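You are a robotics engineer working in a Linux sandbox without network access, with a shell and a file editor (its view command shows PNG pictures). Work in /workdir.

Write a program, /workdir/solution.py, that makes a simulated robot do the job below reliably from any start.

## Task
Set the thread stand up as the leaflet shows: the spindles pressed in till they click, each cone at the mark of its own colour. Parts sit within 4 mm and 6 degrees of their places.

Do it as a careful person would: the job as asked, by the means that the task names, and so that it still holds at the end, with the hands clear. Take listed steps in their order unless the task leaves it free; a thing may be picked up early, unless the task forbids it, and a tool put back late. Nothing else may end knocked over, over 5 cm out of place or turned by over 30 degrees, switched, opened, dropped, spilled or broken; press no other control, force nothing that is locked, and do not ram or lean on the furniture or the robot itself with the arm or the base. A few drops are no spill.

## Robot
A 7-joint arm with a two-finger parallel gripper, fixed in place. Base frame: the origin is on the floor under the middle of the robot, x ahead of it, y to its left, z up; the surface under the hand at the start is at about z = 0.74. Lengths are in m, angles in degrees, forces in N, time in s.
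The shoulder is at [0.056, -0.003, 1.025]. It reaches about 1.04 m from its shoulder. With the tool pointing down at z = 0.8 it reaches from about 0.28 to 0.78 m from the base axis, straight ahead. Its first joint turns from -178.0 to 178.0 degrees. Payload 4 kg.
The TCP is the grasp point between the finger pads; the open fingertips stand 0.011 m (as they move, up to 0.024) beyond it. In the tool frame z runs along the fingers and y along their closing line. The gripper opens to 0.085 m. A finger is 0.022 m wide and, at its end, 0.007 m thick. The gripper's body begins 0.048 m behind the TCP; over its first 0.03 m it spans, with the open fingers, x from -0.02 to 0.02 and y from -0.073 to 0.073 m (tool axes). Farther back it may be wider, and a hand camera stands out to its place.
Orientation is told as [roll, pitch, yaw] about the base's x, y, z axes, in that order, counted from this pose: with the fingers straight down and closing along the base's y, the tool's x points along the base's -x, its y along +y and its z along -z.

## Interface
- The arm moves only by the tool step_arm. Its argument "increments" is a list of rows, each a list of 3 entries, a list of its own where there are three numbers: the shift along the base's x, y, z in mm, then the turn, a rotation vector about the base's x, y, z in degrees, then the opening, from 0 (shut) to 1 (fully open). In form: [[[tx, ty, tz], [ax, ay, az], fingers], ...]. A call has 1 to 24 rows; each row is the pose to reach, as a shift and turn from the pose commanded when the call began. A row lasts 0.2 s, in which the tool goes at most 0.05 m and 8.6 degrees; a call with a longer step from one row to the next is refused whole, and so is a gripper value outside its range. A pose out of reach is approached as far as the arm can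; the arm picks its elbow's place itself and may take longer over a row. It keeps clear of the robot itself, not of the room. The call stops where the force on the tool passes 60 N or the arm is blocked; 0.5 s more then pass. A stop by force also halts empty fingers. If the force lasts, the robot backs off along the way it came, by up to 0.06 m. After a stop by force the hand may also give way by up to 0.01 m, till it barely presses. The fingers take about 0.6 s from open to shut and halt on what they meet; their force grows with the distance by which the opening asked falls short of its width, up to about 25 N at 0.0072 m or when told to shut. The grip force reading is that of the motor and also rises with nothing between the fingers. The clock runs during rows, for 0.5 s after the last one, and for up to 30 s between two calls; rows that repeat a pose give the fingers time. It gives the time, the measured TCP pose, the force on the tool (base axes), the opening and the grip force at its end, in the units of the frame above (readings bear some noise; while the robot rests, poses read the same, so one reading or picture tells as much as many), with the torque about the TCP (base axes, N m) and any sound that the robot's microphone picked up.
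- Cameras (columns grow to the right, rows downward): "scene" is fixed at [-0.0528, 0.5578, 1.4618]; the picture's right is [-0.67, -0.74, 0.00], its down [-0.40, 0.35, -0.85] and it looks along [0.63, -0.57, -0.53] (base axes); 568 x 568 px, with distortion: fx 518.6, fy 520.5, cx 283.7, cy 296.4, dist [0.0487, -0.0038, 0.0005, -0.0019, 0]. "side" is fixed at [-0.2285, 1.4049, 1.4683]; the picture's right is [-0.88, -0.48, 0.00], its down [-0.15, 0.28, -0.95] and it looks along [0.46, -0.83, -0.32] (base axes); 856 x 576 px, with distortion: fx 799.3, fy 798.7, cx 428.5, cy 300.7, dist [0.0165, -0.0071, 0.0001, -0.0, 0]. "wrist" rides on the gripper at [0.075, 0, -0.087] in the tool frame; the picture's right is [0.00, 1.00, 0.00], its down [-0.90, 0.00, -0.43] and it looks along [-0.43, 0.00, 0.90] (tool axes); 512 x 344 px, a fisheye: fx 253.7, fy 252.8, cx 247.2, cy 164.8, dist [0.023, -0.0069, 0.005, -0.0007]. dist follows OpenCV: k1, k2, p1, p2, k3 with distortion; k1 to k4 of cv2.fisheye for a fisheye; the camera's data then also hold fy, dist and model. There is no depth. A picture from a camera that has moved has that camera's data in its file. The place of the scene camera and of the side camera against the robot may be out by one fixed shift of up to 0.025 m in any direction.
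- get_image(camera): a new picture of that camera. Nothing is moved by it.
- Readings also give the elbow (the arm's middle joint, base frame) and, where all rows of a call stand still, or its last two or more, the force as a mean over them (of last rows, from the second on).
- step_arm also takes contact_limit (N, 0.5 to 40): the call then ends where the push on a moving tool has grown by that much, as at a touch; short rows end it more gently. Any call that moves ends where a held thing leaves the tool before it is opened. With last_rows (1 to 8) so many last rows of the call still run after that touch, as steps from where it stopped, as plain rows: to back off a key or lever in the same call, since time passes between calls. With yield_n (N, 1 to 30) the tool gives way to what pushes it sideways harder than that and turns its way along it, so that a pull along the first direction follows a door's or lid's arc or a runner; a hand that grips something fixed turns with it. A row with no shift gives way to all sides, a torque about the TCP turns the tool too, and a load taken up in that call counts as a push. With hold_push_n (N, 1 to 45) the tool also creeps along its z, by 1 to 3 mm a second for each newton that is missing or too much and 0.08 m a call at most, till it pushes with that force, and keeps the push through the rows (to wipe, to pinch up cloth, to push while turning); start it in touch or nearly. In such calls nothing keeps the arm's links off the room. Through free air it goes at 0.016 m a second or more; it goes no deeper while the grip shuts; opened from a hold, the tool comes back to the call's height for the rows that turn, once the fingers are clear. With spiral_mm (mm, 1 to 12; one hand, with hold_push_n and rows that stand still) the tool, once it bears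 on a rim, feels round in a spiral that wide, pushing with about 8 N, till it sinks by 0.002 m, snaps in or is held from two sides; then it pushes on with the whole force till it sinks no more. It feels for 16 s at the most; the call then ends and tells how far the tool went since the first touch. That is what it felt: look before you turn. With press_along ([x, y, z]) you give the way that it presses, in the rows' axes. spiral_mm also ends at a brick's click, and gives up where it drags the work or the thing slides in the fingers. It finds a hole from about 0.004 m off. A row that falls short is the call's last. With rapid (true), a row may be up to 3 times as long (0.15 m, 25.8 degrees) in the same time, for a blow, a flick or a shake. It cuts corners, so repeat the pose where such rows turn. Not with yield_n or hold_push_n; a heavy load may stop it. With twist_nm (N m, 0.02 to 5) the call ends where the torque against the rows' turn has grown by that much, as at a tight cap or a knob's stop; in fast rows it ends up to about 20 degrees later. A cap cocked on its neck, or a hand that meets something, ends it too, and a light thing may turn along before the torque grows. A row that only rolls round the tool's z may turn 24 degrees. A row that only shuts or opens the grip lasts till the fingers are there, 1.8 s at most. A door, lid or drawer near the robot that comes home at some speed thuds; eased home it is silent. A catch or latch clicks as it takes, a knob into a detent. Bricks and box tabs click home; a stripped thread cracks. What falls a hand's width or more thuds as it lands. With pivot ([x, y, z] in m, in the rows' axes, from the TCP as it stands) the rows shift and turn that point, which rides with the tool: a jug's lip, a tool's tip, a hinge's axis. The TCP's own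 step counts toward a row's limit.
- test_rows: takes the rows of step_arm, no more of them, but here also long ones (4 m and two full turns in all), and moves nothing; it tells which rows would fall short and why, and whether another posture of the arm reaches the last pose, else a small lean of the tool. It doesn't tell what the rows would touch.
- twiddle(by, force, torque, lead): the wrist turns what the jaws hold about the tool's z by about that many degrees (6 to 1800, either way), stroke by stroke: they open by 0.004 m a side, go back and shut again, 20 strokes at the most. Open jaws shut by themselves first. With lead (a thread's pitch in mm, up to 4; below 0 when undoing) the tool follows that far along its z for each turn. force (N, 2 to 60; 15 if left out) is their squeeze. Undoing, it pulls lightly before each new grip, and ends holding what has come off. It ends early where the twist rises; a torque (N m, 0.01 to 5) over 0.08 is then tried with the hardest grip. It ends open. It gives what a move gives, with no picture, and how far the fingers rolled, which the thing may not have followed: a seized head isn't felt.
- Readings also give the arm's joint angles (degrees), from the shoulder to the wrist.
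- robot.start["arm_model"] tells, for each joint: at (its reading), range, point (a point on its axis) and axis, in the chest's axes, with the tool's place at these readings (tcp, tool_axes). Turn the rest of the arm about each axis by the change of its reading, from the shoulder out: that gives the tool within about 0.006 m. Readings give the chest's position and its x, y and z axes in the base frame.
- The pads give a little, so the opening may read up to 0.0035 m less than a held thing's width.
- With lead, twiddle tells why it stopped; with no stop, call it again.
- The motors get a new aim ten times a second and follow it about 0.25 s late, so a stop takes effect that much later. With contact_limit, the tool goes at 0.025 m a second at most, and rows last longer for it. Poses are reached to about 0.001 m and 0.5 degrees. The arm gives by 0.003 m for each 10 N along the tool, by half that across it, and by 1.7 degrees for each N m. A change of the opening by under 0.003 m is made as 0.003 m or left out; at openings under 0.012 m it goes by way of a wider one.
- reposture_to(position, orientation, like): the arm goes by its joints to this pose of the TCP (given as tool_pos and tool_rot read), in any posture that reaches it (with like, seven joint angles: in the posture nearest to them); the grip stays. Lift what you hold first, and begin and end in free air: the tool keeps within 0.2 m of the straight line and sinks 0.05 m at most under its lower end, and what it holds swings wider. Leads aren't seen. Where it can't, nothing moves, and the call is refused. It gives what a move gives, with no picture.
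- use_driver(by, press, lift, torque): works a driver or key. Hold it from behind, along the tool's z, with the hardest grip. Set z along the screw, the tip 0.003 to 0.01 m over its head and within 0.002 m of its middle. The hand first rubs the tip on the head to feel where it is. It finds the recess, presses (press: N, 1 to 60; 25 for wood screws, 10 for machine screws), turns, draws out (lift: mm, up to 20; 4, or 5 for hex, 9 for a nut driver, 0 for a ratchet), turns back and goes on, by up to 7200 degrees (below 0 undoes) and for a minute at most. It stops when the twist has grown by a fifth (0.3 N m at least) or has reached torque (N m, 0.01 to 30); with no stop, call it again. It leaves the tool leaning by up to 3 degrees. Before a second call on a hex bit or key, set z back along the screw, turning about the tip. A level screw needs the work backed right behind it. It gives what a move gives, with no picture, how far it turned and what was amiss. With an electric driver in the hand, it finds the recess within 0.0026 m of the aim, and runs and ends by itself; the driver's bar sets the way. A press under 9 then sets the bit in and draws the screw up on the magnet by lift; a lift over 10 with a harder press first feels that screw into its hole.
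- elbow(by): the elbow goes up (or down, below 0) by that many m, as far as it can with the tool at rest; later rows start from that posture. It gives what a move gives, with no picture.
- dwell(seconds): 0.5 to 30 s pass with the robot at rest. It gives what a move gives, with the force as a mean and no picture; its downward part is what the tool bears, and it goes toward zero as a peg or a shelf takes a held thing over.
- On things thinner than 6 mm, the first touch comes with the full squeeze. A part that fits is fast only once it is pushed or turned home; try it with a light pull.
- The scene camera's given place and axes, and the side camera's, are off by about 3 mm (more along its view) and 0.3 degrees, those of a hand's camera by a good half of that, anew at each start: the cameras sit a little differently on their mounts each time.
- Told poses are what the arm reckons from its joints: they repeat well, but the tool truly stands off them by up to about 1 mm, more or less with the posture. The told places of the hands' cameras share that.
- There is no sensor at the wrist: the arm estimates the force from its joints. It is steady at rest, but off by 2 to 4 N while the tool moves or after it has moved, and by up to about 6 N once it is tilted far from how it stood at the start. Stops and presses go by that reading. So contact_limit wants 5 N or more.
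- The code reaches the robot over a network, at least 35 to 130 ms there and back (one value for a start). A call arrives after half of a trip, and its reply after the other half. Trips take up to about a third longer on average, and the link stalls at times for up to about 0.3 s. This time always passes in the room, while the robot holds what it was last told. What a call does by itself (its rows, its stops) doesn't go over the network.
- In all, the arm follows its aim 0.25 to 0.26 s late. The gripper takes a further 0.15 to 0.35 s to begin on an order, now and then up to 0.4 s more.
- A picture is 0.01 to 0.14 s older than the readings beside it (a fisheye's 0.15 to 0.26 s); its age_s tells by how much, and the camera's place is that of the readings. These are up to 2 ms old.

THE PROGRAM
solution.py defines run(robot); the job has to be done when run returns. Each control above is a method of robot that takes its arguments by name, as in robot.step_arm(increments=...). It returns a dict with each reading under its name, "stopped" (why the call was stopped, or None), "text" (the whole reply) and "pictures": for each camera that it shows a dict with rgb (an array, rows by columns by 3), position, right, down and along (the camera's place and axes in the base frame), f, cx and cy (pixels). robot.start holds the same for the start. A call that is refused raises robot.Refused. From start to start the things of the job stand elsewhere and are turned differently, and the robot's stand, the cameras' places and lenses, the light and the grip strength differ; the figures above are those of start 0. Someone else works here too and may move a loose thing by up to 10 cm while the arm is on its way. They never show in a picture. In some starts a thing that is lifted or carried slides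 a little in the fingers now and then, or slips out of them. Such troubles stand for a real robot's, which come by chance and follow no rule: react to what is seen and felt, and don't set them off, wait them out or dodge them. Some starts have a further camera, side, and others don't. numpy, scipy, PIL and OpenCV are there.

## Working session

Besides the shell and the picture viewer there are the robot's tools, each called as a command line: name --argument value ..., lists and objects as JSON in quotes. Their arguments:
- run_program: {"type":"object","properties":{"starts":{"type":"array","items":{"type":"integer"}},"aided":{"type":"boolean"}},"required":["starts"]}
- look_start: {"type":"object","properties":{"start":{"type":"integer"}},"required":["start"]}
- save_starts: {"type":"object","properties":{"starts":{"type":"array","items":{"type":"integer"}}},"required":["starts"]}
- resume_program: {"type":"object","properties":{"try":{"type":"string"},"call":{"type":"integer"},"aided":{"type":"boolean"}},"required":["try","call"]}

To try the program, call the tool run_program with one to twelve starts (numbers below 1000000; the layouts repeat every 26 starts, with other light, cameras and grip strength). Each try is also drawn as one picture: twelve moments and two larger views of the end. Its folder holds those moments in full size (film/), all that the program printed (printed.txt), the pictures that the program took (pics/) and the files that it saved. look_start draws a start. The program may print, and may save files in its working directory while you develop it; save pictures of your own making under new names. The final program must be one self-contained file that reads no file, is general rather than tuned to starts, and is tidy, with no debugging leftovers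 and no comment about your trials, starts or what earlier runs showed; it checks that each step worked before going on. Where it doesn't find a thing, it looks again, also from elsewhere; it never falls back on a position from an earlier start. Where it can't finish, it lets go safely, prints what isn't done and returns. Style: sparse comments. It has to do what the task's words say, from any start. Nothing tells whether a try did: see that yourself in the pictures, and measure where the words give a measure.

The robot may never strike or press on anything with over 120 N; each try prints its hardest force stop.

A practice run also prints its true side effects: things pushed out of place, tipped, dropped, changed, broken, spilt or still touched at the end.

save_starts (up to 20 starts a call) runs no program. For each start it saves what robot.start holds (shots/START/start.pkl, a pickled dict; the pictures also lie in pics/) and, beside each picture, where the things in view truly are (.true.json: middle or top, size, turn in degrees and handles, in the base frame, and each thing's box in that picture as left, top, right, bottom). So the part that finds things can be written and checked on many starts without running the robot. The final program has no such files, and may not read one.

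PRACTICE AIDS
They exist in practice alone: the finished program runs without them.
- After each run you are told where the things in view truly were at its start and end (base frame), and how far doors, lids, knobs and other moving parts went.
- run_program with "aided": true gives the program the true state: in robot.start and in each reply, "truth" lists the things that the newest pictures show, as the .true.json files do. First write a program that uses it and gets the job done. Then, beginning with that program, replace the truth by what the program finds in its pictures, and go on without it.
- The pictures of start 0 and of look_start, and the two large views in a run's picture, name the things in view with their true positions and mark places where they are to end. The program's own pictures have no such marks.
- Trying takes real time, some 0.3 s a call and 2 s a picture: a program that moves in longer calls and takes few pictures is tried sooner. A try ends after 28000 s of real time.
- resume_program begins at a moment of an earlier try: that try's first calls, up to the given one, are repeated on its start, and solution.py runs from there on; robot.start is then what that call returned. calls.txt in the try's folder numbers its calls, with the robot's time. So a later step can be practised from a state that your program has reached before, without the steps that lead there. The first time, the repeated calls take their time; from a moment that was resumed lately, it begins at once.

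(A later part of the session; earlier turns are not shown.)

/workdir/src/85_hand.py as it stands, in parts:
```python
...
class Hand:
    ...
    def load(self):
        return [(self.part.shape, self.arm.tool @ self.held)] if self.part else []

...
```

```bash
cd /workdir && for s in 112 113 115; do echo "=== $s"; grep -n -B9 -A14 "SETBACK" runs/023_start$s/log.txt | grep -v "pic v" | cut -c1-190; done
```

```text
=== 112
362- done Seat(kind='pad', slot=2) True clicked False
363-== mount pad ('pad', 1) try 2 t 427.6 call 239
364-      #240 t429 step 594.2,-15.0,916.3 r 0,-21,20 F 3,0,0 gap 66.4    
365- plan pad lean 30 h 0.003 at 408.5,-149.7,760.4 tilt 65.0 head -2
366-      #241 t437 repo 414.0,-112.1,852.9 r 11,34,9 F -1,1,-0 gap 66.4    dq 3
368-      #243 t438 step 416.0,-151.5,821.9 r 11,34,9 F 0,1,0 gap 66.4    
370-  track pad proof 0.04 by 0.04,0.04 len 107,256 at 413.2,-152.2,758.9 tilt 54.5 head 5 LOST
371:!! SETBACK the pad is not where it was seen call 244
372-      #245 t440 step 416.5,-151.2,861.7 r 11,34,9 F -1,0,0 gap 66.4    
373-== search pad call 245
374-      #246 t441 step 415.9,-151.5,861.9 r 11,34,9 F -2,1,1 gap 85.2    
375-      #247 t445 repo 329.8,-202.4,943.2 r 0,-15,-3 F 2,0,-1 gap 85.2    dq 4
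377-      #249 t447 repo 408.7,-149.5,950.3 r 0,-0,-3 F 0,0,0 gap 85.2    dq 1
379-      #251 t449 repo 377.2,-91.3,942.9 r 0,-15,-3 F 1,2,0 gap 85.2    dq 2
381-  detect pad at 404.8,-149.7,743.1 tilt 1.4
382-== mount pad ('pad', 1) try 3 t 449.3 call 252
383-      #253 t451 step 377.4,-91.5,943.0 r 0,-15,-3 F 2,2,0 gap 66.4    
384- plan pad lean 5 h 0.003 at 404.8,-149.7,743.1 tilt 1.4
385-      #254 t455 repo 403.5,-109.6,835.8 r 0,-4,-0 F 2,1,1 gap 66.4    dq 1
=== 113
328- done Seat(kind='pad', slot=2) True clicked False
329-== mount holder ('holder', 0) try 1 t 378.5 call 217
330-      #218 t380 step 638.2,32.1,918.4 r -0,-28,30 F 2,1,-2 gap 48.3    
331- plan holder lean 15 h 0.028 at 536.0,-5.3,762.9 tilt 0.2
332-      #219 t382 repo 507.5,22.4,854.8 r 0,-15,40 F 3,1,-2 gap 48.3    dq 2
334-      #221 t383 step 533.6,-7.6,829.5 r 0,-15,40 F 1,1,-2 gap 48.3    
336-  track holder proof 0.20 by 0.84,0.00 len 231,265 at 535.1,-4.8,763.0 tilt 0.5 LOST
337:!! SETBACK the holder is not where it was seen call 222
338-      #223 t385 step 533.8,-7.5,869.4 r 0,-15,40 F 3,2,-2 gap 48.3    
339-== search holder call 223
340-      #224 t387 step 533.8,-7.5,869.4 r 0,-15,40 F 3,2,-2 gap 85.1    
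341-      #225 t388 repo 483.1,-83.8,943.4 r -0,-15,19 F 1,1,-1 gap 85.1    dq 1
343-      #227 t390 repo 535.9,-5.2,949.5 r 0,-0,19 F 0,0,0 gap 85.1    dq 2
345-      #229 t392 repo 485.6,36.9,943.2 r -0,-15,20 F 2,1,-1 gap 85.1    dq 1
347-  detect holder at 533.6,-85.1,760.1 tilt 0.2
348-== mount holder ('holder', 0) try 1 t 392.5 call 230
349-      #231 t395 step 485.7,37.0,942.8 r 0,-15,20 F 2,1,-1 gap 48.3    
350- plan holder lean 15 h 0.028 at 642.3,246.7,770.2 tilt 0.2
351-      #232 t398 repo 609.3,270.6,860.7 r 0,-15,50 F 2,0,-2 gap 48.3    dq 3
=== 115
332- done Seat(kind='pad', slot=2) True clicked False
333-== mount holder ('holder', 0) try 1 t 392.6 call 223
334-      #224 t394 step 583.9,77.0,916.8 r 0,-25,40 F 0,-2,-1 gap 48.0    
335- plan holder lean 15 h 0.028 at 601.1,194.4,768.4 tilt 0.1
336-      #225 t398 repo 573.1,223.7,859.5 r -0,-15,40 F 0,-0,1 gap 48.0    dq 1
338-      #227 t399 step 598.6,192.5,834.4 r -0,-15,40 F 0,1,0 gap 48.0    
340-  track holder proof 0.00 by 0.00,0.01 len 234,269 at 600.6,195.1,767.7 tilt 0.0 LOST
341:!! SETBACK the holder is not where it was seen call 228
342-      #229 t401 step 598.9,192.8,875.7 r -0,-15,40 F 0,-1,-2 gap 48.0    
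343-== search holder call 229
344-      #230 t402 step 599.1,192.8,874.2 r -0,-15,40 F 1,-1,-1 gap 84.7    
345-      #231 t404 repo 579.3,102.3,943.1 r 0,-15,40 F 2,-1,0 gap 84.7    dq 1
347-      #233 t406 repo 601.4,194.5,950.4 r 0,0,40 F 1,-0,-0 gap 84.7    dq 1
349-      #235 t409 repo 538.9,216.6,943.4 r -0,-15,40 F 2,0,1 gap 84.7    dq 0
351-  detect holder at 624.6,245.9,767.4 tilt 0.1
352-== mount holder ('holder', 0) try 1 t 408.8 call 236
353-      #237 t411 step 539.0,216.6,943.1 r -0,-15,40 F 2,0,1 gap 48.0    
354- plan holder lean 15 h 0.028 at 616.3,476.3,763.1 tilt 0.1
355-      #238 t414 repo 577.4,487.3,854.8 r 0,-15,70 F 1,-0,-2 gap 48.0    dq 1
```

```bash
cd /workdir && for s in 104 124 125; do echo "=== $s"; grep -n -B5 -A5 "REFUSED" runs/023_start$s/log.txt | grep -v "pic v" | cut -c1-150; done; python3 - <<'EOF'
exec(open('/workdir/dev/lib.py').read())
import pickle
for n in (89,90,91):
    d=pickle.load(open(f'/workdir/runs/023_start110/v{n:03d}.pkl','rb')); print(n,d['J'],d['tool_pos'])
EOF
cat dev/lib.py
```

```text
=== 104
631-  load True sup 0.66 foot moved 0.7,1.2,-0.1 at 661.9,-528.7,809.2 tilt 0.1 yaw -50.5 foot 680.0,-550.7,797.2
632-      #410 t660 repo 675.0,-545.1,957.2 r 0,-30,-50 F 3,0,-2 gap 23.9    dq 3
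633-      #411 t663 repo 575.5,-479.1,976.1 r 2,-31,-54 F 6,-0,-2 gap 23.9    dq 1
634-      #412 t666 repo 448.6,-345.0,956.6 r -0,-30,-50 F 4,0,-0 gap 23.9    dq 3
635:      REFUSED reposture_to it found no way there; nothing moved
636-      #414 t668 repo 576.0,-344.2,1049.0 r 6,-51,-42 F 5,-0,2 gap 23.9    dq 2
637-      #415 t670 repo 649.8,-244.9,1105.5 r 10,-58,-26 F 7,2,1 gap 23.9    dq 3
638-      #416 t674 repo 565.5,-125.0,1065.8 r 0,-30,-0 F 3,0,-0 gap 23.9    dq 1
639-      #417 t676 repo 665.7,-149.3,1064.4 r 0,-30,-0 F 4,1,3 gap 23.9    dq 2
=== 124
433-      #286 t477 step 672.5,289.3,786.8 r 0,-20,10 F -0,1,1 gap 27.6    
434-      #287 t479 step 672.3,288.9,836.7 r 0,-20,10 F 1,-1,-1 gap 27.6    
436-  load True sup 0.69 foot moved 0.1,0.9,0.3 at 675.9,290.5,820.2 tilt 0.2 foot 675.8,290.5,797.7
437-      #289 t481 repo 529.8,222.2,836.9 r 0,-20,10 F -0,-0,0 gap 27.6    dq 1
438:      REFUSED reposture_to it found no way there; nothing moved
439-      #291 t483 repo 639.4,201.4,890.3 r 3,-37,12 F -1,-2,0 gap 27.6    dq 1
440-      #292 t485 repo 672.1,173.3,928.4 r 4,-43,20 F -1,-3,-0 gap 27.6    dq 2
441-      #293 t489 repo 579.5,-1.4,905.6 r 0,-20,30 F 1,-0,1 gap 27.6    dq 1
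442-      #294 t490 step 610.6,-1.8,905.2 r 0,-20,30 F -0,1,-0 gap 27.6    
--
483-  load True sup 0.34 foot moved 1.8,0.9,-2.1 at 750.8,3.6,827.9 tilt 94.1 head -106 foot 765.9,55.3,831.8
484-== park call 321
485-      #322 t532 step 739.1,-29.6,889.9 r 11,27,-101 F 1,-1,-1 gap 41.3    
486-      #323 t535 repo 479.0,-17.9,890.3 r 11,27,-102 F 1,-1,-1 gap 41.3    dq 0
487:      REFUSED reposture_to it found no way there; nothing moved
488-      #325 t537 repo 620.1,-65.8,915.2 r 16,34,-143 F -0,-0,-2 gap 41.3    dq 2
489-      #326 t539 repo 659.7,-122.1,928.9 r 5,41,166 F -1,-1,-1 gap 41.3    dq 2
490-      #327 t543 repo 474.8,-64.4,890.1 r 0,30,77 F -1,-1,-2 gap 41.3    dq 1
491-      #328 t545 step 482.1,-65.3,809.6 r 0,30,77 F 0,1,-2 gap 41.3    
--
588-  load True sup 0.38 foot moved 2.4,0.4,-2.2 at 474.6,-98.7,828.1 tilt 94.6 head 76 foot 461.9,-151.0,832.4
589-      #391 t629 repo 478.9,-78.0,1170.5 r -0,38,77 F -0,-0,-2 gap 44.1    dq 4
590-      #392 t632 repo 546.5,-4.4,1088.3 r -12,-12,58 F 1,-1,-1 gap 44.1    dq 1
591-      #393 t635 repo 609.4,-99.3,1170.3 r -0,-56,0 F -1,-2,-2 gap 44.1    dq 7
592:      REFUSED reposture_to it found no way there; nothing moved
593-      #395 t637 repo 606.7,-158.8,1010.8 r -13,-48,3 F -2,-1,-1 gap 44.1    dq 9
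594-      #396 t639 repo 609.0,-99.2,941.6 r -0,-56,0 F 0,-2,-1 gap 44.1    dq 1
596-  load True sup 0.45 foot moved 2.1,0.9,-0.2 at 614.1,-98.5,919.7 tilt 1.2 foot 615.3,-98.5,865.8
597-  base True 611.9,-99.5,741.9 0.27 sup 0.69 len 352
=== 125
195-      #134 t277 step 511.8,168.3,820.8 r 0,-25,-60 F 1,2,-2 gap 46.8    
197-  load True sup 0.67 foot moved 0.3,-0.5,-0.2 at 514.2,163.2,807.9 tilt 0.2 foot 514.2,163.2,804.9
198-      #136 t279 step 510.6,168.2,861.1 r 0,-25,-60 F 0,-1,-1 gap 46.8    
199-      #137 t282 repo 763.1,-7.0,945.9 r 18,-45,-36 F 1,2,-2 gap 46.8    dq 1
200:      REFUSED reposture_to it found no way there; nothing moved
201-      #139 t285 repo 738.5,-95.0,932.4 r 7,-43,-8 F 1,1,-3 gap 46.8    dq 2
202-      #140 t287 repo 608.3,-202.1,882.1 r -0,-25,10 F 0,2,-2 gap 46.8    dq 1
204-  load True sup 0.62 foot moved 0.6,-0.8,0.5 at 614.1,-202.0,868.4 tilt 0.3 foot 614.1,-202.0,865.4
205-  base True 614.2,-101.4,740.3 -0.09 sup 0.75 len 1100
89 [  16.2   53.3  -18.7   77.7 -149.1  -39.4  -37.8] [0.65 0.27 0.79]
90 [  14.9   49.4  -21.4   75.8 -150.4  -45.4  -35.9] [0.65 0.27 0.84]
91 [-26.3  30.8  -3.2 118.3 -27.5  25.9 -95.9] [ 0.47 -0.1   0.82]
import glob,pickle,sys,os,time
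for _f in sorted(glob.glob('/workdir/src/*.py')): exec(compile(open(_f).read(),_f,'exec'))
np.set_printoptions(precision=2,suppress=True,linewidth=170)
def rpy(r): return Rotation.from_euler('xyz',r,degrees=True).as_matrix()@TOOL_DOWN
def loadv(f,lens):
    p=pickle.load(open(f,'rb')); v=View(p,lens,Pose(p['tool_pos'],rpy(p['tool_rot'])),p.get('gap',0.085)); v.name=os.path.basename(f)[:-4]; v.truth=[t for t in (p.get('truth') or []) if 'centre' in t]; return v
def startv(i,lens):
    s=pickle.load(open(f'/workdir/shots/{i}/start.pkl','rb')); return View(s['pictures']['wrist'],lens,Pose(s['tool_pos'],rpy(s['tool_rot'])),s['finger_gap'])
def img(v,sc=1): 
    return cv2.resize(np.clip(v.rgb/v.level*170,0,255).astype(np.uint8)[...,::-1].copy(),None,fx=sc,fy=sc,interpolation=cv2.INTER_CUBIC)
def grid(ims,nc,f='/workdir/v/a.png'):
    H=max(i.shape[0] for i in ims); W=max(i.shape[1] for i in ims)
    ims=[cv2.copyMakeBorder(i,0,H-i.shape[0],0,W-i.shape[1],0) for i in ims]
    while len(ims)%nc: ims.append(np.zeros_like(ims[0]))
    cv2.imwrite(f,np.vstack([np.hstack(ims[r:r+nc]) for r in range(0,len(ims),nc)]))
def draw(v,items,sc=2,crop=None,screens=()):
    im=img(v,sc); U=[]
    for sh,po in items:
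        P,uv,ac,ln,pa=outline(sh,po,v,screens); U.append(uv)
        for q,p in zip(uv,pa): cv2.circle(im,tuple(np.round(((q+0.5)*sc-0.5)*16).astype(int)),12,(255,0,0) if p=='crease' else (0,255,0),-1,cv2.LINE_AA,4)
    if crop:
        U=np.vstack(U); c=((U.min(0)+U.max(0))/2*sc).astype(int) if len(U) else np.array([256,172])*sc; w,h=crop
        x=int(np.clip(c[0]-w//2,0,im.shape[1]-w)); y=int(np.clip(c[1]-h//2,0,im.shape[0]-h)); im=im[y:y+h,x:x+w].copy()
    cv2.putText(im,getattr(v,'name',''),(3,14),0,0.5,(0,0,255),1)
    return im
def lens_for(st):
    L=Lens(); d=pickle.load(open('/workdir/dev/lens.pk','rb'))[st]; L.mount,L.balance=d[0].copy(),d[1].copy(); return L,Pose(*d[2])
NAMES={'spool spindle':'spindle','felt pad':'pad','cone holder':'holder','guide mast':'mast','thread guide':'guide','pink thread cone':'cone','teal thread cone':'cone','yellow thread cone':'cone'}
HEIGHT=dict(spindle=.094,pad=.006,holder=.045,mast=.25,guide=.024,cone=.108)
def tpose(t):
    k=NAMES[t['name']]; R=rot_z(t.get('yaw',0)+90); p=np.array(t['centre'],float)-[0,0,HEIGHT[k]/2]
    if k=='guide': p=p+R@[0.0285,0,0]
    return Pose(p,R)
STARTS=(0,1,2,3,4,5,9,14)
KINDS=['spindle']*3+['pad']*3+['holder']*3+['cone']*3+['mast','guide']
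def grasp_cases(kind,sts=STARTS,tags='abc'):
    for st in sts:
        L,b=lens_for(st)
        for f in sorted(glob.glob(f'/workdir/runs/007_start{st}/??_?c.pkl')):
            n=int(os.path.basename(f)[:2])
            if KINDS[n]!=kind: continue
            V=[loadv(f[:-5]+t+'.pkl',L) for t in tags]; c=loadv(f,L); 
            T=[t for t in c.truth if NAMES.get(t['name'])==kind]
            if not T: continue
            t=min(T,key=lambda t:norm(np.array(t['centre'])[:2]-c.tool.p[:2]))
            if t.get('tilt',0)>3: continue
            for v in V: v.name=f'{st}/'+v.name
            yield [t['name'].split()[0] if kind=='cone' else 'pink',tpose(t),V,L]
_S={'base':BASE,'spindle':SPINDLE,'pad':PAD,'holder':HOLDER,'mast':MAST,'guide':guide_shape(COLOURS),**{c:cone_shape(c) for c in COLOURS}}
def make(kind,col='pink'): return _S[col if kind=='cone' else kind]
def _P(x): return None if x is None else Pose(*x)
def rv(run,n,lens=None):
    """view n of a run made with dev/debug.py"""
    d=pickle.load(open(f'/workdir/runs/{run}/v{n:03d}.pkl','rb'))
    if lens is None: lens=Lens(); lens.mount,lens.balance=d['mount'].copy(),d['balance'].copy()
    v=View(d,lens,Pose(d['tool_pos'],d['tool_R']),d['gap']); v.name=f'v{n:03d}'; v.truth=d['truth']; return v
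def bench_of(v):
    d=v.shot; B=Bench(); B.base,B.leaflet,B.colours=_P(d['base']),_P(d['leaflet']),COLOURS
    for k,c,p in d['parts']: P=Part(k,make(k,c),c); P.pose=_P(p); B.parts.append(P)
    B.mounted={Seat(*s):B.parts[i] for s,i in d['mounted'].items()}; return B
def items_of(v):
    B=bench_of(v); it=B.things(); h=v.shot['held']
    if h: it.append((B.parts[h[0]].shape,v.tool@_P(h[1])))
    return it
```

```bash
cd /workdir && grep -n "== mount pad" runs/023_start112/log.txt; awk '/== mount pad/{c++} c>=1 && c<=2' runs/023_start112/log.txt | grep -v "pic v" | cut -c1-170 | head -70
```

```text
152:== mount pad ('pad', 0) try 1 t 205.6 call 99
200:== mount pad ('pad', 0) try 1 t 265.1 call 132
253:== mount pad ('pad', 0) try 1 t 319.5 call 167
306:== mount pad ('pad', 2) try 2 t 371.1 call 202
363:== mount pad ('pad', 1) try 2 t 427.6 call 239
382:== mount pad ('pad', 1) try 3 t 449.3 call 252
== mount pad ('pad', 0) try 1 t 205.6 call 99
      #100 t207 step 614.8,-250.4,869.8 r 0,-16,-0 F 2,0,-0 gap 66.8    
 plan pad lean 25 h 0.003 at 529.2,91.9,756.4 tilt 0.7
      #101 t219 step 615.3,-249.7,883.1 r 0,-16,-0 F 1,1,0 gap 66.8    
      #102 t223 repo 827.8,-36.4,997.5 r 28,-50,-42 F 2,0,0 gap 66.8    dq 3
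      #103 t226 repo 754.8,21.6,957.9 r 24,-42,-60 F 4,0,-0 gap 66.8    dq 1
      #104 t229 repo 561.7,117.7,883.9 r -1,-25,-60 F 2,0,-1 gap 66.8    dq 0
      #105 t230 step 561.2,117.6,843.6 r -1,-25,-60 F 2,0,-0 gap 66.8    
      #107 t231 step 526.4,97.4,818.9 r -1,-25,-60 F 1,0,-0 gap 66.8    
  track pad proof 0.52 by 0.49,0.62 len 264,294 at 529.7,89.9,757.2 tilt 0.7 
      #109 t232 step 527.5,95.7,820.1 r -0,-26,-60 F 1,1,0 gap 66.8    
      #110 t235 step 526.6,95.2,770.0 r -0,-26,-60 F 2,1,-0 gap 66.8 {'contact_limit': 8}   
  track pad proof 0.59 by 0.48,0.60,0.66 len 265,294,328 at 529.4,90.5,758.1 tilt 0.3 
      #112 t237 step 527.4,95.8,770.1 r -0,-26,-60 F 2,0,-0 gap 54.4    
      #113 t238 step 526.5,95.4,770.3 r -1,-26,-60 F -1,-0,0 gap 47.2   stopped in row 2: the held thing left the tool; the commanded pose is  
      #114 t240 step 526.5,95.9,820.5 r -0,-26,-60 F 1,1,-1 gap 47.2    
  load True sup 0.72 foot moved 0.1,0.4,0.4 at 529.6,91.0,807.9 tilt 0.9 foot 529.6,91.0,804.9
      #116 t241 step 526.6,95.8,860.1 r -0,-26,-60 F 1,1,0 gap 47.2    
      #117 t245 repo 747.1,-73.8,937.6 r 17,-44,-39 F 2,1,-0 gap 47.2    dq 1
      #118 t249 repo 608.7,-250.3,879.8 r 0,-26,0 F 2,0,0 gap 47.2    dq 1
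  load True sup 0.66 foot moved 0.0,0.2,0.3 at 614.7,-250.0,867.4 tilt 0.1 foot 614.7,-250.0,864.4
  base True 614.9,-150.3,739.7 -0.01 sup 0.79 len 1144
      #120 t250 step 609.2,-249.9,861.2 r 0,-26,0 F 2,-0,0 gap 47.2    
  load True sup 0.54 foot moved -0.2,-0.0,0.2 at 615.4,-249.9,849.0 tilt 0.5 foot 615.4,-249.9,846.0
  base True 614.8,-150.6,739.9 -0.01 sup 0.79 len 1113,1150
      #122 t251 step 609.1,-250.8,859.3 r 0,-26,-0 F 3,1,1 gap 47.2    
 sink from base 614.8,-150.6,739.9
      #123 t253 step 608.8,-250.4,851.6 r 0,-26,-0 F 2,1,1 gap 47.2    
  load True sup 0.11 foot moved 0.0,0.0,0.0 at 611.0,-250.3,832.7 tilt 31.3 head -1 foot 609.5,-250.3,830.2
 thread False short 64.5
      #125 t255 step 609.5,-250.5,883.3 r 0,-26,0 F 2,0,-1 gap 47.2    
== park call 125
      #126 t256 step 609.0,-249.8,899.1 r 0,-26,-0 F 2,1,-1 gap 47.2    
      #127 t258 repo 475.2,-150.3,899.7 r -0,-10,0 F 2,1,0 gap 47.2    dq 1
      #128 t259 step 475.4,-150.4,819.1 r 0,-10,0 F 1,0,-0 gap 47.2    
  load True sup 0.23 foot moved -1.0,0.0,0.2 at 473.2,-150.4,800.4 tilt 44.9 head -0 foot 471.1,-150.4,798.3
      #130 t262 step 474.9,-149.5,776.0 r 0,-10,0 F 1,0,1 gap 47.2 {'contact_limit': 6}   
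      #131 t264 step 475.0,-149.5,776.0 r 0,-10,0 F 1,0,1 gap 66.0    
      #132 t265 step 475.1,-150.1,826.8 r -0,-10,0 F 2,1,0 gap 66.0    
 done Seat(kind='pad', slot=0) False clicked False
== mount pad ('pad', 0) try 1 t 265.1 call 132
      #133 t266 step 475.2,-150.1,826.7 r 0,-10,0 F 2,0,-0 gap 66.0    
 plan pad lean 25 h 0.003 at 528.4,170.2,757.2 tilt 0.8
      #134 t281 repo 491.4,185.6,844.8 r -1,-26,60 F 2,1,0 gap 66.0    dq 1
      #136 t282 step 525.4,164.6,819.3 r -0,-26,60 F 2,1,1 gap 66.0    
  track pad proof 0.45 by 0.45,0.46 len 283,314 at 529.6,169.9,757.6 tilt 0.3 
      #138 t284 step 527.3,165.1,820.1 r -0,-25,60 F 1,0,0 gap 66.0    
      #139 t286 step 526.7,164.9,770.5 r -0,-25,60 F 1,1,0 gap 66.0 {'contact_limit': 8}   
  track pad proof 0.50 by 0.46,0.46,0.70 len 284,314,350 at 529.6,169.8,757.8 tilt 0.1 
      #141 t288 step 526.6,165.0,770.6 r -0,-25,60 F 1,1,1 gap 54.8    
      #142 t290 step 526.7,165.2,770.4 r -0,-25,60 F 1,0,1 gap 47.6   stopped in row 2: the held thing left the tool; the commanded pose is  
      #143 t292 step 527.2,165.1,820.3 r -0,-25,60 F 2,-1,0 gap 47.2    
  load True sup 0.64 foot moved 0.0,-0.3,-0.4 at 530.1,169.4,808.0 tilt 0.2 foot 530.1,169.4,805.0
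      #145 t294 repo 527.5,165.3,900.6 r -0,-25,60 F 2,2,-1 gap 47.2    dq 1
      #146 t296 repo 610.0,-250.1,900.3 r 0,-24,0 F 2,1,1 gap 47.2    dq 1
      #147 t297 step 610.3,-249.8,880.5 r 0,-24,0 F 2,1,0 gap 47.2    
  load True sup 0.68 foot moved -0.1,0.2,-0.3 at 615.6,-249.6,868.2 tilt 0.6 foot 615.5,-249.6,865.2
  base True 614.8,-150.3,739.7 0.02 sup 0.77 len 1144
      #149 t299 step 609.5,-249.9,861.1 r -0,-25,0 F 3,1,1 gap 47.2    
  load True sup 0.56 foot moved -0.3,0.1,-0.5 at 615.0,-249.8,849.1 tilt 0.3 foot 615.0,-249.8,846.1
  base True 614.8,-150.4,739.7 0.03 sup 0.78 len 1084,1153
      #151 t300 step 609.8,-250.2,858.7 r 0,-25,0 F 2,0,0 gap 47.2    
 sink from base 614.8,-150.4,739.7
      #152 t302 step 610.2,-250.5,852.1 r 0,-25,0 F 2,2,2 gap 47.2    
  load True sup 0.20 foot moved 0.0,0.0,0.0 at 616.0,-250.0,839.5 tilt 11.4 head 4 foot 615.4,-250.0,836.6
      #154 t303 step 608.6,-250.2,849.5 r 0,-25,0 F 3,1,0 gap 47.2    
  load True sup 0.18 foot moved 0.0,0.0,0.0 at 615.8,-249.7,833.7 tilt 19.1 head 4 foot 614.8,-249.8,830.8
      #156 t305 step 608.3,-250.3,846.4 r 0,-25,0 F 2,1,1 gap 47.2    
  load True sup 0.25 foot moved 0.8,0.1,0.9 at 615.3,-249.7,829.4 tilt 20.8 head 4 foot 614.2,-249.8,826.6
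      #158 t306 step 608.7,-250.2,841.5 r 0,-25,0 F 2,1,0 gap 47.2    
```

```bash
cd /workdir && for r in runs/018_* runs/023_*; do echo "$r thread T $(grep -c 'thread True' $r/log.txt) F $(grep -c 'thread False' $r/log.txt) sinkF $(grep -c 'sink False' $r/log.txt) tilts: $(awk '/sink from base/{f=1} / thread /{f=0; printf "| "} f&&/load/{for(i=1;i<=NF;i++) if($i=="tilt") printf "%.0f ", $(i+1)}' $r/log.txt)"; done; awk '/== mount pad/{c++} c>=2 && c<=4' runs/023_start112/log.txt | grep -E "load|sink|thread|==|base|done" | cut -c1-150
```

```text
runs/018_start2 thread T 3 F 0 sinkF 0 tilts: 0 1 1 0 | 0 0 0 0 | 0 0 0 0 | 
runs/018_start22 thread T 3 F 0 sinkF 0 tilts: 0 0 0 0 | 4 7 7 7 | 4 4 4 4 | 
runs/018_start23 thread T 3 F 0 sinkF 0 tilts: 1 2 2 2 2 | 0 0 0 0 | 0 0 0 0 | 
runs/018_start24 thread T 3 F 0 sinkF 0 tilts: 4 6 10 10 10 | 0 0 0 0 | 0 0 0 0 | 
runs/018_start25 thread T 3 F 0 sinkF 1 tilts: 0 0 0 0 | 0 0 0 0 | 1 1 0 1 | 
runs/018_start3 thread T 3 F 0 sinkF 0 tilts: 0 0 0 0 | 0 0 0 0 | 0 1 0 0 1 | 
runs/018_start4 thread T 3 F 0 sinkF 0 tilts: 0 0 0 0 0 | 0 0 0 0 | 0 0 0 0 | 
runs/018_start5 thread T 3 F 0 sinkF 0 tilts: 0 1 0 1 | 0 0 0 0 | 2 2 2 2 | 
runs/023_start104 thread T 3 F 1 sinkF 0 tilts: 1 6 21 19 | 0 4 7 6 | 0 1 1 1 | 0 0 0 0 | 
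runs/023_start105 thread T 3 F 0 sinkF 0 tilts: 0 0 0 0 | 0 0 0 0 | 0 0 0 0 | 
runs/023_start110 thread T 3 F 0 sinkF 0 tilts: 0 2 2 2 | 0 0 0 0 | 0 0 0 0 | 
runs/023_start112 thread T 3 F 2 sinkF 0 tilts: 31 | 11 19 21 34 | 1 1 1 1 | 0 0 0 0 | 0 0 0 0 | 
runs/023_start113 thread T 3 F 0 sinkF 0 tilts: 0 0 0 0 | 0 0 0 0 | 0 0 0 0 | 
runs/023_start115 thread T 3 F 0 sinkF 0 tilts: 0 0 0 0 | 0 0 0 0 | 0 0 0 0 | 
runs/023_start117 thread T 3 F 0 sinkF 0 tilts: 1 0 0 0 | 2 2 1 2 | 0 0 0 0 | 
runs/023_start119 thread T 3 F 0 sinkF 0 tilts: 0 0 0 0 | 0 0 1 0 1 | 7 7 7 7 | 
runs/023_start120 thread T 3 F 0 sinkF 0 tilts: 0 0 0 0 | 1 1 0 0 | 0 0 0 0 | 
runs/023_start123 thread T 3 F 0 sinkF 0 tilts: 0 0 0 0 | 0 0 0 0 | 0 0 0 0 | 
runs/023_start124 thread T 3 F 0 sinkF 0 tilts: 0 2 2 2 | 0 0 0 0 | 0 0 0 0 | 
runs/023_start125 thread T 3 F 0 sinkF 0 tilts: 1 4 4 4 4 | 0 0 0 0 | 5 5 5 5 4 | 
== mount pad ('pad', 0) try 1 t 265.1 call 132
  load True sup 0.64 foot moved 0.0,-0.3,-0.4 at 530.1,169.4,808.0 tilt 0.2 foot 530.1,169.4,805.0
  load True sup 0.68 foot moved -0.1,0.2,-0.3 at 615.6,-249.6,868.2 tilt 0.6 foot 615.5,-249.6,865.2
  base True 614.8,-150.3,739.7 0.02 sup 0.77 len 1144
  load True sup 0.56 foot moved -0.3,0.1,-0.5 at 615.0,-249.8,849.1 tilt 0.3 foot 615.0,-249.8,846.1
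  base True 614.8,-150.4,739.7 0.03 sup 0.78 len 1084,1153
 sink from base 614.8,-150.4,739.7
  load True sup 0.20 foot moved 0.0,0.0,0.0 at 616.0,-250.0,839.5 tilt 11.4 head 4 foot 615.4,-250.0,836.6
  load True sup 0.18 foot moved 0.0,0.0,0.0 at 615.8,-249.7,833.7 tilt 19.1 head 4 foot 614.8,-249.8,830.8
  load True sup 0.25 foot moved 0.8,0.1,0.9 at 615.3,-249.7,829.4 tilt 20.8 head 4 foot 614.2,-249.8,826.6
  load True sup 0.19 foot moved 0.0,0.0,0.0 at 612.0,-249.8,819.4 tilt 34.4 head 2 foot 610.3,-249.9,816.9
 thread False short 58.8
== park call 160
  load True sup 0.17 foot moved 0.0,0.0,0.0 at 408.5,-149.7,803.8 tilt 65.0 head -2 foot 405.8,-149.6,802.6
 done Seat(kind='pad', slot=0) False clicked False
== mount pad ('pad', 0) try 1 t 319.5 call 167
  load True sup 0.79 foot moved 0.0,-0.3,-0.1 at 530.2,249.9,808.1 tilt 0.4 foot 530.2,249.9,805.1
  load True sup 0.67 foot moved -0.2,0.3,0.1 at 615.5,-250.4,867.8 tilt 0.6 foot 615.4,-250.4,864.8
  base True 614.8,-150.4,739.6 -0.02 sup 0.78 len 1137
  load True sup 0.57 foot moved -0.6,0.2,-0.3 at 614.9,-250.2,849.1 tilt 0.2 foot 614.9,-250.2,846.1
  base True 615.0,-150.4,739.8 -0.01 sup 0.76 len 1075,1151
 sink from base 615.0,-150.4,739.8
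  load True sup 0.67 foot moved -0.3,-0.1,-0.2 at 615.3,-250.8,839.1 tilt 0.8 foot 615.2,-250.8,836.1
  load True sup 0.64 foot moved -0.1,0.0,-0.1 at 615.2,-250.6,837.4 tilt 0.9 foot 615.1,-250.6,834.4
  load True sup 0.65 foot moved -0.3,0.1,-0.2 at 615.2,-250.5,834.0 tilt 1.0 foot 615.1,-250.5,831.0
  load True sup 0.54 foot moved -0.3,0.0,-0.3 at 615.2,-250.5,829.3 tilt 0.9 foot 615.2,-250.5,826.3
 thread True short 0.3
  base True 615.0,-150.8,739.9 -0.01 sup 0.81 len 1077,1095
 done Seat(kind='pad', slot=0) True clicked False
== mount pad ('pad', 2) try 2 t 371.1 call 202
  load True sup 0.73 foot moved 0.4,0.0,0.6 at 474.2,-150.3,789.4 tilt 0.4 foot 474.2,-150.3,786.4
  load True sup 0.64 foot moved 0.3,-0.4,0.7 at 614.8,-50.9,868.2 tilt 0.4 foot 614.8,-50.9,865.2
  base True 615.4,-150.4,739.8 -0.00 sup 0.83 len 990
  load True sup 0.71 foot moved 0.3,-0.0,0.4 at 614.3,-50.1,848.5 tilt 0.3 foot 614.3,-50.0,845.5
  base True 615.0,-150.2,739.6 -0.00 sup 0.70 len 911,970
 sink from base 615.0,-150.2,739.6
  load True sup 0.73 foot moved 0.4,0.0,0.6 at 614.5,-50.3,839.3 tilt 0.4 foot 614.4,-50.3,836.3
  load True sup 0.69 foot moved 0.6,0.2,0.6 at 614.8,-50.6,837.4 tilt 0.3 foot 614.8,-50.6,834.4
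  load True sup 0.66 foot moved 0.5,0.1,0.3 at 614.1,-49.9,834.7 tilt 0.3 foot 614.1,-49.9,831.7
  load True sup 0.44 foot moved 0.2,-0.2,0.4 at 614.7,-50.1,829.3 tilt 0.5 foot 614.8,-50.1,826.3
 thread True short 0.2
  base True 615.0,-150.1,739.4 -0.00 sup 0.79 len 969,842
 done Seat(kind='pad', slot=2) True clicked False
```

View /workdir/runs/023_start123/film.png

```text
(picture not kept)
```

```bash
cd /workdir && ls runs/023_start123/film runs/023_start123 | head -40; cat runs/023_start123/printed.txt | cut -c1-400; ls shots/0 shots/0/pics 2>/dev/null; python3 - <<'EOF'
import json,glob
for f in glob.glob('/workdir/shots/0/**/*scene*.true.json',recursive=True):
    d=json.load(open(f)); 
    for t in (d['things'] if isinstance(d,dict) else d): print({k:v for k,v in t.items() if k not in('box',)})
EOF
```

```text
runs/023_start123:
calls.txt
film
film.png
log.txt
pics
printed.txt
solution.py
v001.pkl
v002.pkl
v003.pkl
v004.pkl
v005.pkl
v006.pkl
v007.pkl
v008.pkl
v009.pkl
v010.pkl
v011.pkl
v012.pkl
v013.pkl
v014.pkl
v015.pkl
v016.pkl
v017.pkl
v018.pkl
v019.pkl
v020.pkl
v021.pkl
v022.pkl
v023.pkl
v024.pkl
v025.pkl
v026.pkl
v027.pkl
v028.pkl
v029.pkl
v030.pkl
v031.pkl
v032.pkl
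The thread stand is set up.
t 624.5 pics 133 cpu 137 {}
shots/0:
pics
start.pkl

shots/0/pics:
000_scene.json
000_scene.png
000_scene.true.json
000_side.json
000_side.png
000_side.true.json
000_wrist.json
000_wrist.png
000_wrist.true.json
{'name': 'guide mast', 'centre': [0.652, -0.425, 0.871], 'size': [0.012, 0.012, 0.25], 'yaw': -89.0, 'tilt': 0, 'foot_top_z': [0.746, 0.996]}
{'name': 'thread guide', 'centre': [0.663, -0.533, 0.758], 'size': [0.222, 0.081, 0.024], 'yaw': -140.0, 'tilt': 0, 'foot_top_z': [0.746, 0.77]}
{'name': 'felt pad', 'centre': [0.547, 0.269, 0.758], 'size': [0.05, 0.048, 0.006], 'yaw': -102.0, 'tilt': 0, 'foot_top_z': [0.755, 0.761]}
{'name': 'cone holder', 'centre': [0.644, 0.385, 0.762], 'size': [0.032, 0.03, 0.045], 'yaw': 13.0, 'tilt': 0, 'foot_top_z': [0.74, 0.785]}
{'name': 'teal thread cone', 'centre': [0.716, 0.152, 0.8], 'size': [0.054, 0.054, 0.108], 'yaw': -102.0, 'tilt': 0, 'foot_top_z': [0.746, 0.854]}
{'name': 'felt pad', 'centre': [0.53, 0.191, 0.758], 'size': [0.05, 0.048, 0.006], 'yaw': -102.0, 'tilt': 0, 'foot_top_z': [0.755, 0.761]}
{'name': 'cone holder', 'centre': [0.695, 0.323, 0.762], 'size': [0.032, 0.03, 0.045], 'yaw': -122.0, 'tilt': 0, 'foot_top_z': [0.74, 0.785]}
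{'name': 'pink thread cone', 'centre': [0.699, 0.073, 0.8], 'size': [0.054, 0.054, 0.108], 'yaw': -102.0, 'tilt': 0, 'foot_top_z': [0.746, 0.854]}
{'name': 'felt pad', 'centre': [0.514, 0.113, 0.758], 'size': [0.05, 0.048, 0.006], 'yaw': -102.0, 'tilt': 0, 'foot_top_z': [0.755, 0.761]}
{'name': 'cone holder', 'centre': [0.541, 0.038, 0.762], 'size': [0.032, 0.03, 0.045], 'yaw': -43.0, 'tilt': 0, 'foot_top_z': [0.74, 0.785]}
{'name': 'yellow thread cone', 'centre': [0.733, 0.23, 0.8], 'size': [0.054, 0.054, 0.108], 'yaw': -102.0, 'tilt': 0, 'foot_top_z': [0.746, 0.854]}
{'name': 'spool spindle', 'centre': [0.492, -0.417, 0.793], 'size': [0.009, 0.009, 0.094], 'yaw': -89.0, 'tilt': 0, 'foot_top_z': [0.746, 0.84]}
{'name': 'spool spindle', 'centre': [0.493, -0.487, 0.793], 'size': [0.009, 0.009, 0.094], 'yaw': -89.0, 'tilt': 0, 'foot_top_z': [0.746, 0.84]}
{'name': 'spool spindle', 'centre': [0.495, -0.557, 0.793], 'size': [0.009, 0.009, 0.094], 'yaw': -89.0, 'tilt': 0, 'foot_top_z': [0.746, 0.84]}
{'name': 'spindle tray', 'centre': [0.593, -0.486, 0.76], 'size': [0.25, 0.31, 0.041], 'yaw': -89.0, 'tilt': 0, 'foot_top_z': [0.74, 0.781]}
```

```bash
cd /workdir && for r in runs/014_* runs/018_* runs/023_*; do grep -v "pic v" $r/log.txt | grep -B5 -A22 "SETBACK.*slipped" | grep -E "left the tool|SETBACK|detect|load" | cut -c1-135 | sed "s|^|${r#runs/} |"; done
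```

```text
014_start12       #213 t373 repo 609.7,-2.1,901.2 r 0,-20,30 F 1,-0,1 gap 46.3   the held thing left the tool; the commanded pose is now the measur
014_start12   load False sup 0.01 foot moved -0.1,-0.4,0.5 at 614.4,0.3,887.5 tilt 0.3 ERR 0.4,1.3,124.5 truetilt 0 foot 614.4,0.3,884.5
014_start12 !! SETBACK the pad slipped from the fingers call 216
014_start12   detect pad at 614.3,-0.3,762.6 tilt 1.3 ERR 0.3,0.7,-0.4 truetilt 0
014_start12   load True sup 0.71 foot moved 0.4,-0.3,-0.0 at 515.6,75.6,811.9 tilt 0.2 ERR 0.6,-0.4,-0.1 truetilt 0 foot 515.5,75.6,789.4
014_start17   load True sup 0.73 foot moved 1.0,1.0,-0.1 at 659.4,257.9,817.9 tilt 0.8 ERR -0.6,1.9,-0.1 truetilt 0 foot 659.1,257.9,795.4
014_start17       #261 t415 repo 541.0,218.1,834.2 r -1,-16,-7 F -1,-1,1 gap 0.0   the held thing left the tool; the commanded pose is now the meas
014_start17   load False sup 0.73 foot moved 1.0,1.0,-0.1 at 543.5,218.8,817.5 tilt 1.2 ERR -22.5,-1.2,49.5 truetilt 0 foot 543.4,218.3,795.0
014_start17 !! SETBACK the holder slipped from the fingers call 264
014_start17   detect holder at 565.7,221.8,768.5 tilt 0.2 ERR -0.3,1.8,0.5 truetilt 0
014_start17   load True sup 0.47 foot moved 2.6,0.8,-2.1 at 481.4,-101.6,824.2 tilt 96.8 head 79 ERR -0.6,0.4,2.2 truetilt 96 foot 471.1,-154.2,830
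014_start17       #421 t642 repo 498.5,-79.1,945.1 r -2,50,78 F 0,-1,3 gap 28.5  {'heard': 'thud'} the held thing left the tool; the commanded pose
014_start17   load False sup 0.47 foot moved 2.6,0.8,-2.1 at 492.4,-101.1,938.9 tilt 97.2 head 79 ERR -15.6,2.9,175.9 truetilt 96 foot 482.5,-153.7
014_start17 !! SETBACK the pink cone slipped from the fingers call 424
014_start17   detect pink cone at 508.5,-103.7,762.9 tilt 95.0 head 81 ERR 0.5,0.3,-0.1 truetilt 96
014_start17   load True sup 0.02 foot moved 0.0,0.0,0.0 at 507.5,-104.0,823.4 tilt 95.1 head 80 ERR -10.5,-6.0,60.4 truetilt 96 foot 498.4,-157.0,8
014_start17       #444 t674 repo 511.2,-82.5,826.4 r -0,50,80 F -0,-3,-2 gap 0.0   the held thing left the tool; the commanded pose is now the meas
014_start17   load False sup 0.02 foot moved 0.0,0.0,0.0 at 507.5,-103.9,823.3 tilt 95.1 head 80 ERR -10.5,-5.9,60.3 truetilt 96 foot 498.4,-156.9,
014_start17 !! SETBACK the pink cone slipped from the fingers call 447
014_start17   detect pink cone at 518.3,-96.8,762.6 tilt 94.4 head 80 ERR 0.3,1.2,-0.4 truetilt 96
014_start34   load True sup 0.67 foot moved 0.2,-0.2,0.3 at 613.3,-150.3,834.7 tilt 7.8 ERR -0.7,-0.3,0.7 truetilt 7 foot 612.9,-150.4,831.7
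014_start34   load False sup 0.01 foot moved 0.2,-0.2,0.3 at 611.9,-150.6,829.7 tilt 7.8 ERR -2.1,-0.6,66.7 truetilt 0 foot 611.5,-150.7,826.7
014_start34 !! SETBACK the pad slipped from the fingers call 187
014_start34   detect pad at 616.2,-150.6,761.7 tilt 0.6 ERR 2.2,-0.6,-1.3 truetilt 0
014_start34   load True sup 0.61 foot moved -0.4,-0.4,0.6 at 530.1,250.8,807.4 tilt 0.1 ERR 1.1,0.8,-0.6 truetilt 0 foot 530.1,250.8,804.4
014_start7       #156 t276 step 528.5,237.1,772.1 r 0,-19,60 F -1,2,-2 gap 45.2   stopped in row 2: the held thing left the tool; the commanded po
014_start7   load False sup 0.02 foot moved 0.0,0.0,0.0 at 531.0,241.1,809.0 tilt 0.8 ERR 1.0,0.1,51.0 truetilt 0 foot 531.0,241.1,806.0
014_start7 !! SETBACK the pad slipped from the fingers call 159
014_start7   detect pad at 531.8,241.0,757.0 tilt 0.9 ERR 1.8,-0.0,-1.0 truetilt 0
014_start7       #177 t309 step 546.0,315.6,771.6 r -0,-20,60 F 1,1,-0 gap 54.4   stopped in row 2: the held thing left the tool; the commanded po
014_start7       #178 t310 step 545.7,315.7,821.0 r -0,-20,60 F -1,1,-2 gap 46.7   stopped in row 5: the held thing left the tool; the commanded p
014_start7   load False sup 0.04 foot moved 0.0,0.0,0.0 at 547.7,319.0,808.4 tilt 0.2 ERR 0.7,-0.0,50.4 truetilt 0 foot 547.8,319.0,805.4
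014_start7 !! SETBACK the pad slipped from the fingers call 181
014_start7   detect pad at 548.3,318.5,758.3 tilt 4.4 ERR 1.3,-0.5,0.3 truetilt 0
014_start7   load True sup 0.63 foot moved 0.5,-0.8,0.3 at 532.0,240.1,808.6 tilt 0.5 ERR 0.0,-1.9,1.6 truetilt 1 foot 532.0,240.1,805.6
018_start22   load True sup 0.79 foot moved -0.1,-0.4,-0.1 at 633.9,247.3,819.1 tilt 0.1 ERR -1.1,-1.7,0.1 truetilt 0 foot 633.9,247.3,796.6
018_start22       #238 t386 step 630.9,245.0,904.1 r 0,-20,40 F -1,-1,-1 gap 0.0   stopped in row 4: the held thing left the tool; the commanded po
018_start22   load False sup 0.79 foot moved -0.1,-0.4,-0.1 at 633.9,247.0,888.3 tilt 0.1 ERR -5.1,-2.0,120.3 truetilt 0 foot 633.9,247.0,865.8
018_start22 !! SETBACK the holder slipped from the fingers call 241
018_start22   detect holder at 638.5,247.5,768.4 tilt 0.1 ERR -0.5,-1.5,0.4 truetilt 0
018_start22   load True sup 0.77 foot moved 0.7,0.1,-0.0 at 575.8,427.3,812.9 tilt 0.3 ERR -1.2,-1.7,-0.1 truetilt 0 foot 575.8,427.2,790.4
018_start22       #262 t417 repo 470.6,101.6,868.6 r 0,-15,34 F -1,-0,0 gap 0.0   the held thing left the tool; the commanded pose is now the measu
018_start22   load False sup 0.77 foot moved 0.7,0.1,-0.0 at 471.2,104.2,851.2 tilt 0.7 ERR 7.2,-38.8,78.2 truetilt 0 foot 471.2,104.4,828.7
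018_start22 !! SETBACK the holder slipped from the fingers call 265
018_start22   detect holder at 463.2,141.4,773.0 tilt 0.2 ERR -0.8,-1.6,0.0 truetilt 0
018_start22   load True sup 0.74 foot moved 0.1,0.0,0.1 at 462.4,141.3,823.8 tilt 0.1 ERR -1.6,-1.7,-0.2 truetilt 0 foot 462.3,141.3,801.3
018_start22   load True sup 0.76 foot moved -0.5,-0.6,0.2 at 613.4,-102.1,887.4 tilt 0.3 ERR -1.6,-1.1,0.4 truetilt 0 foot 613.3,-102.1,864.9
018_start24   load True sup 0.25 foot moved 2.1,-0.1,-2.7 at 508.2,-401.2,842.4 tilt 1.8 ERR 2.2,-1.2,-1.6 truetilt 0 foot 506.9,-400.7,795.4
018_start24       #45 t131 repo 613.1,-0.2,864.2 r 0,-17,20 F -1,-4,1 gap 0.0   the held thing left the tool; the commanded pose is now the measure
018_start24   load False sup 0.25 foot moved 2.1,-0.1,-2.7 at 613.8,-0.2,831.2 tilt 0.2 ERR -51.2,-10.2,67.2 truetilt 90 foot 613.8,-0.1,784.2
018_start24 !! SETBACK the spindle slipped from the fingers call 48
018_start24   detect spindle at 665.4,10.2,764.1 tilt 89.5 head 27 ERR 0.4,0.2,0.1 truetilt 90
018_start24   load True sup 0.39 foot moved -0.7,0.6,1.4 at 665.9,10.1,814.3 tilt 91.8 head 26 ERR -0.1,0.1,0.3 truetilt 90 foot 623.8,-10.7,815.8
018_start24       #188 t361 repo 582.5,12.2,900.2 r -0,-25,38 F -0,-5,0 gap 45.3  {'heard': 'thud'} the held thing left the tool; the commanded pos
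018_start24   load False sup 0.02 foot moved -0.1,0.0,0.3 at 586.8,24.7,886.3 tilt 0.4 foot 586.8,24.7,883.3
018_start24 !! SETBACK the pad slipped from the fingers call 191
018_start24   detect pad at 530.5,-16.6,742.8 tilt 1.0
018_start24   load True sup 0.70 foot moved -0.1,-0.1,0.2 at 530.0,240.4,807.5 tilt 0.3 foot 530.0,240.4,804.5
023_start105       #156 t288 step 525.9,187.3,820.7 r 0,-25,60 F -1,-0,-4 gap 47.2   stopped in row 5: the held thing left the tool; the commanded p
023_start105   load False sup 0.02 foot moved 0.0,0.0,0.0 at 529.2,192.6,806.5 tilt 0.3 foot 529.2,192.5,803.5
023_start105 !! SETBACK the pad slipped from the fingers call 159
023_start105   detect pad at 528.7,192.0,757.5 tilt 1.1
023_start105       #177 t329 step 544.6,265.3,770.0 r 0,-26,70 F -1,-1,-1 gap 47.2   stopped in row 2: the held thing left the tool; the commanded p
023_start105   load True sup 0.75 foot moved -0.0,0.7,-0.4 at 545.9,270.5,807.9 tilt 0.5 foot 545.9,270.5,804.9
023_start105       #412 t625 step 591.0,-487.5,827.8 r -0,-15,-3 F -3,1,-2 gap 0.0   stopped in row 5: the held thing left the tool; the commanded p
023_start105   load False sup 0.62 foot moved 0.0,0.0,0.0 at 566.8,-486.3,809.2 tilt 0.1 yaw -3.4 foot 595.2,-488.0,797.2
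023_start105 !! SETBACK the guide slipped from the fingers call 415
023_start105   detect guide at 576.0,-485.4,758.5 tilt 0.1 yaw -3.4
023_start105   load True sup 0.61 foot moved 0.6,1.1,-0.2 at 575.9,-484.4,808.3 tilt 0.2 yaw -3.2 foot 604.3,-486.0,796.2
023_start117   load True sup 0.76 foot moved -0.1,-0.8,0.1 at 651.1,296.5,817.2 tilt 0.2 foot 651.1,296.5,794.7
023_start117       #264 t476 repo 549.3,259.5,836.0 r -0,-20,52 F 2,1,-0 gap 0.0   the held thing left the tool; the commanded pose is now the measu
023_start117   load False sup 0.76 foot moved -0.1,-0.8,0.1 at 552.7,261.0,821.4 tilt 0.1 foot 552.7,261.0,798.9
023_start117 !! SETBACK the holder slipped from the fingers call 267
023_start117   detect holder at 569.2,274.8,765.8 tilt 0.1
023_start117 !! SETBACK the holder is not where it was seen call 280
023_start117   detect holder at 514.7,411.6,760.8 tilt 0.3
023_start117   load False sup 0.11 foot moved 0.0,0.0,0.0 at 700.8,122.5,870.4 tilt 0.3 foot 700.6,122.3,816.4
023_start117 !! SETBACK the pink cone slipped from the fingers call 347
023_start117   detect pink cone at 696.9,123.8,798.2 tilt 0.4
023_start117   load True sup 0.55 foot moved 0.6,-0.3,0.5 at 717.6,201.0,870.7 tilt 0.6 foot 717.0,200.8,816.7
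023_start119       #107 t218 step 509.3,207.1,820.1 r -0,-24,60 F -1,-1,1 gap 46.7   stopped in row 5: the held thing left the tool; the commanded p
023_start119   load False sup 0.03 foot moved 0.0,0.0,0.0 at 512.4,212.1,807.3 tilt 0.6 foot 512.4,212.1,804.3
023_start119 !! SETBACK the pad slipped from the fingers call 110
023_start119   detect pad at 512.9,212.7,755.7 tilt 0.6
023_start119   load True sup 0.74 foot moved 0.1,0.5,0.4 at 529.0,291.6,807.0 tilt 0.5 foot 529.0,291.5,804.0
023_start120       #175 t333 step 526.1,285.6,809.5 r 0,-24,60 F -0,-0,-1 gap 48.0   stopped in row 4: the held thing left the tool; the commanded p
023_start120   load False sup 0.02 foot moved 0.0,0.0,0.0 at 529.0,290.7,796.0 tilt 0.9 foot 528.9,290.7,793.0
023_start120 !! SETBACK the pad slipped from the fingers call 178
023_start120   detect pad at 529.4,291.6,757.0 tilt 0.7
023_start120       #196 t368 step 547.7,374.2,775.1 r -0,16,80 F 0,-1,-0 gap 46.8   stopped in row 2: the held thing left the tool; the commanded po
023_start120   load True sup 0.64 foot moved 0.1,0.1,0.1 at 546.9,369.4,807.8 tilt 2.2 foot 546.9,369.5,804.8
023_start125       #422 t636 repo 519.4,-268.6,889.2 r -0,-15,10 F 0,-0,-2 gap 0.0  {'heard': 'thud'} the held thing left the tool; the commanded po
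023_start125   load False sup 0.64 foot moved 0.2,-0.6,0.1 at 493.6,-274.5,869.2 tilt 0.2 yaw 10.0 foot 521.6,-269.5,857.1
023_start125 !! SETBACK the guide slipped from the fingers call 425
023_start125   detect guide at 493.3,-289.7,758.7 tilt 8.2 yaw 2.4
023_start125   load True sup 0.62 foot moved 0.2,-0.8,0.4 at 492.3,-291.7,808.3 tilt 7.9 yaw 2.8 foot 519.1,-291.1,792.9
```

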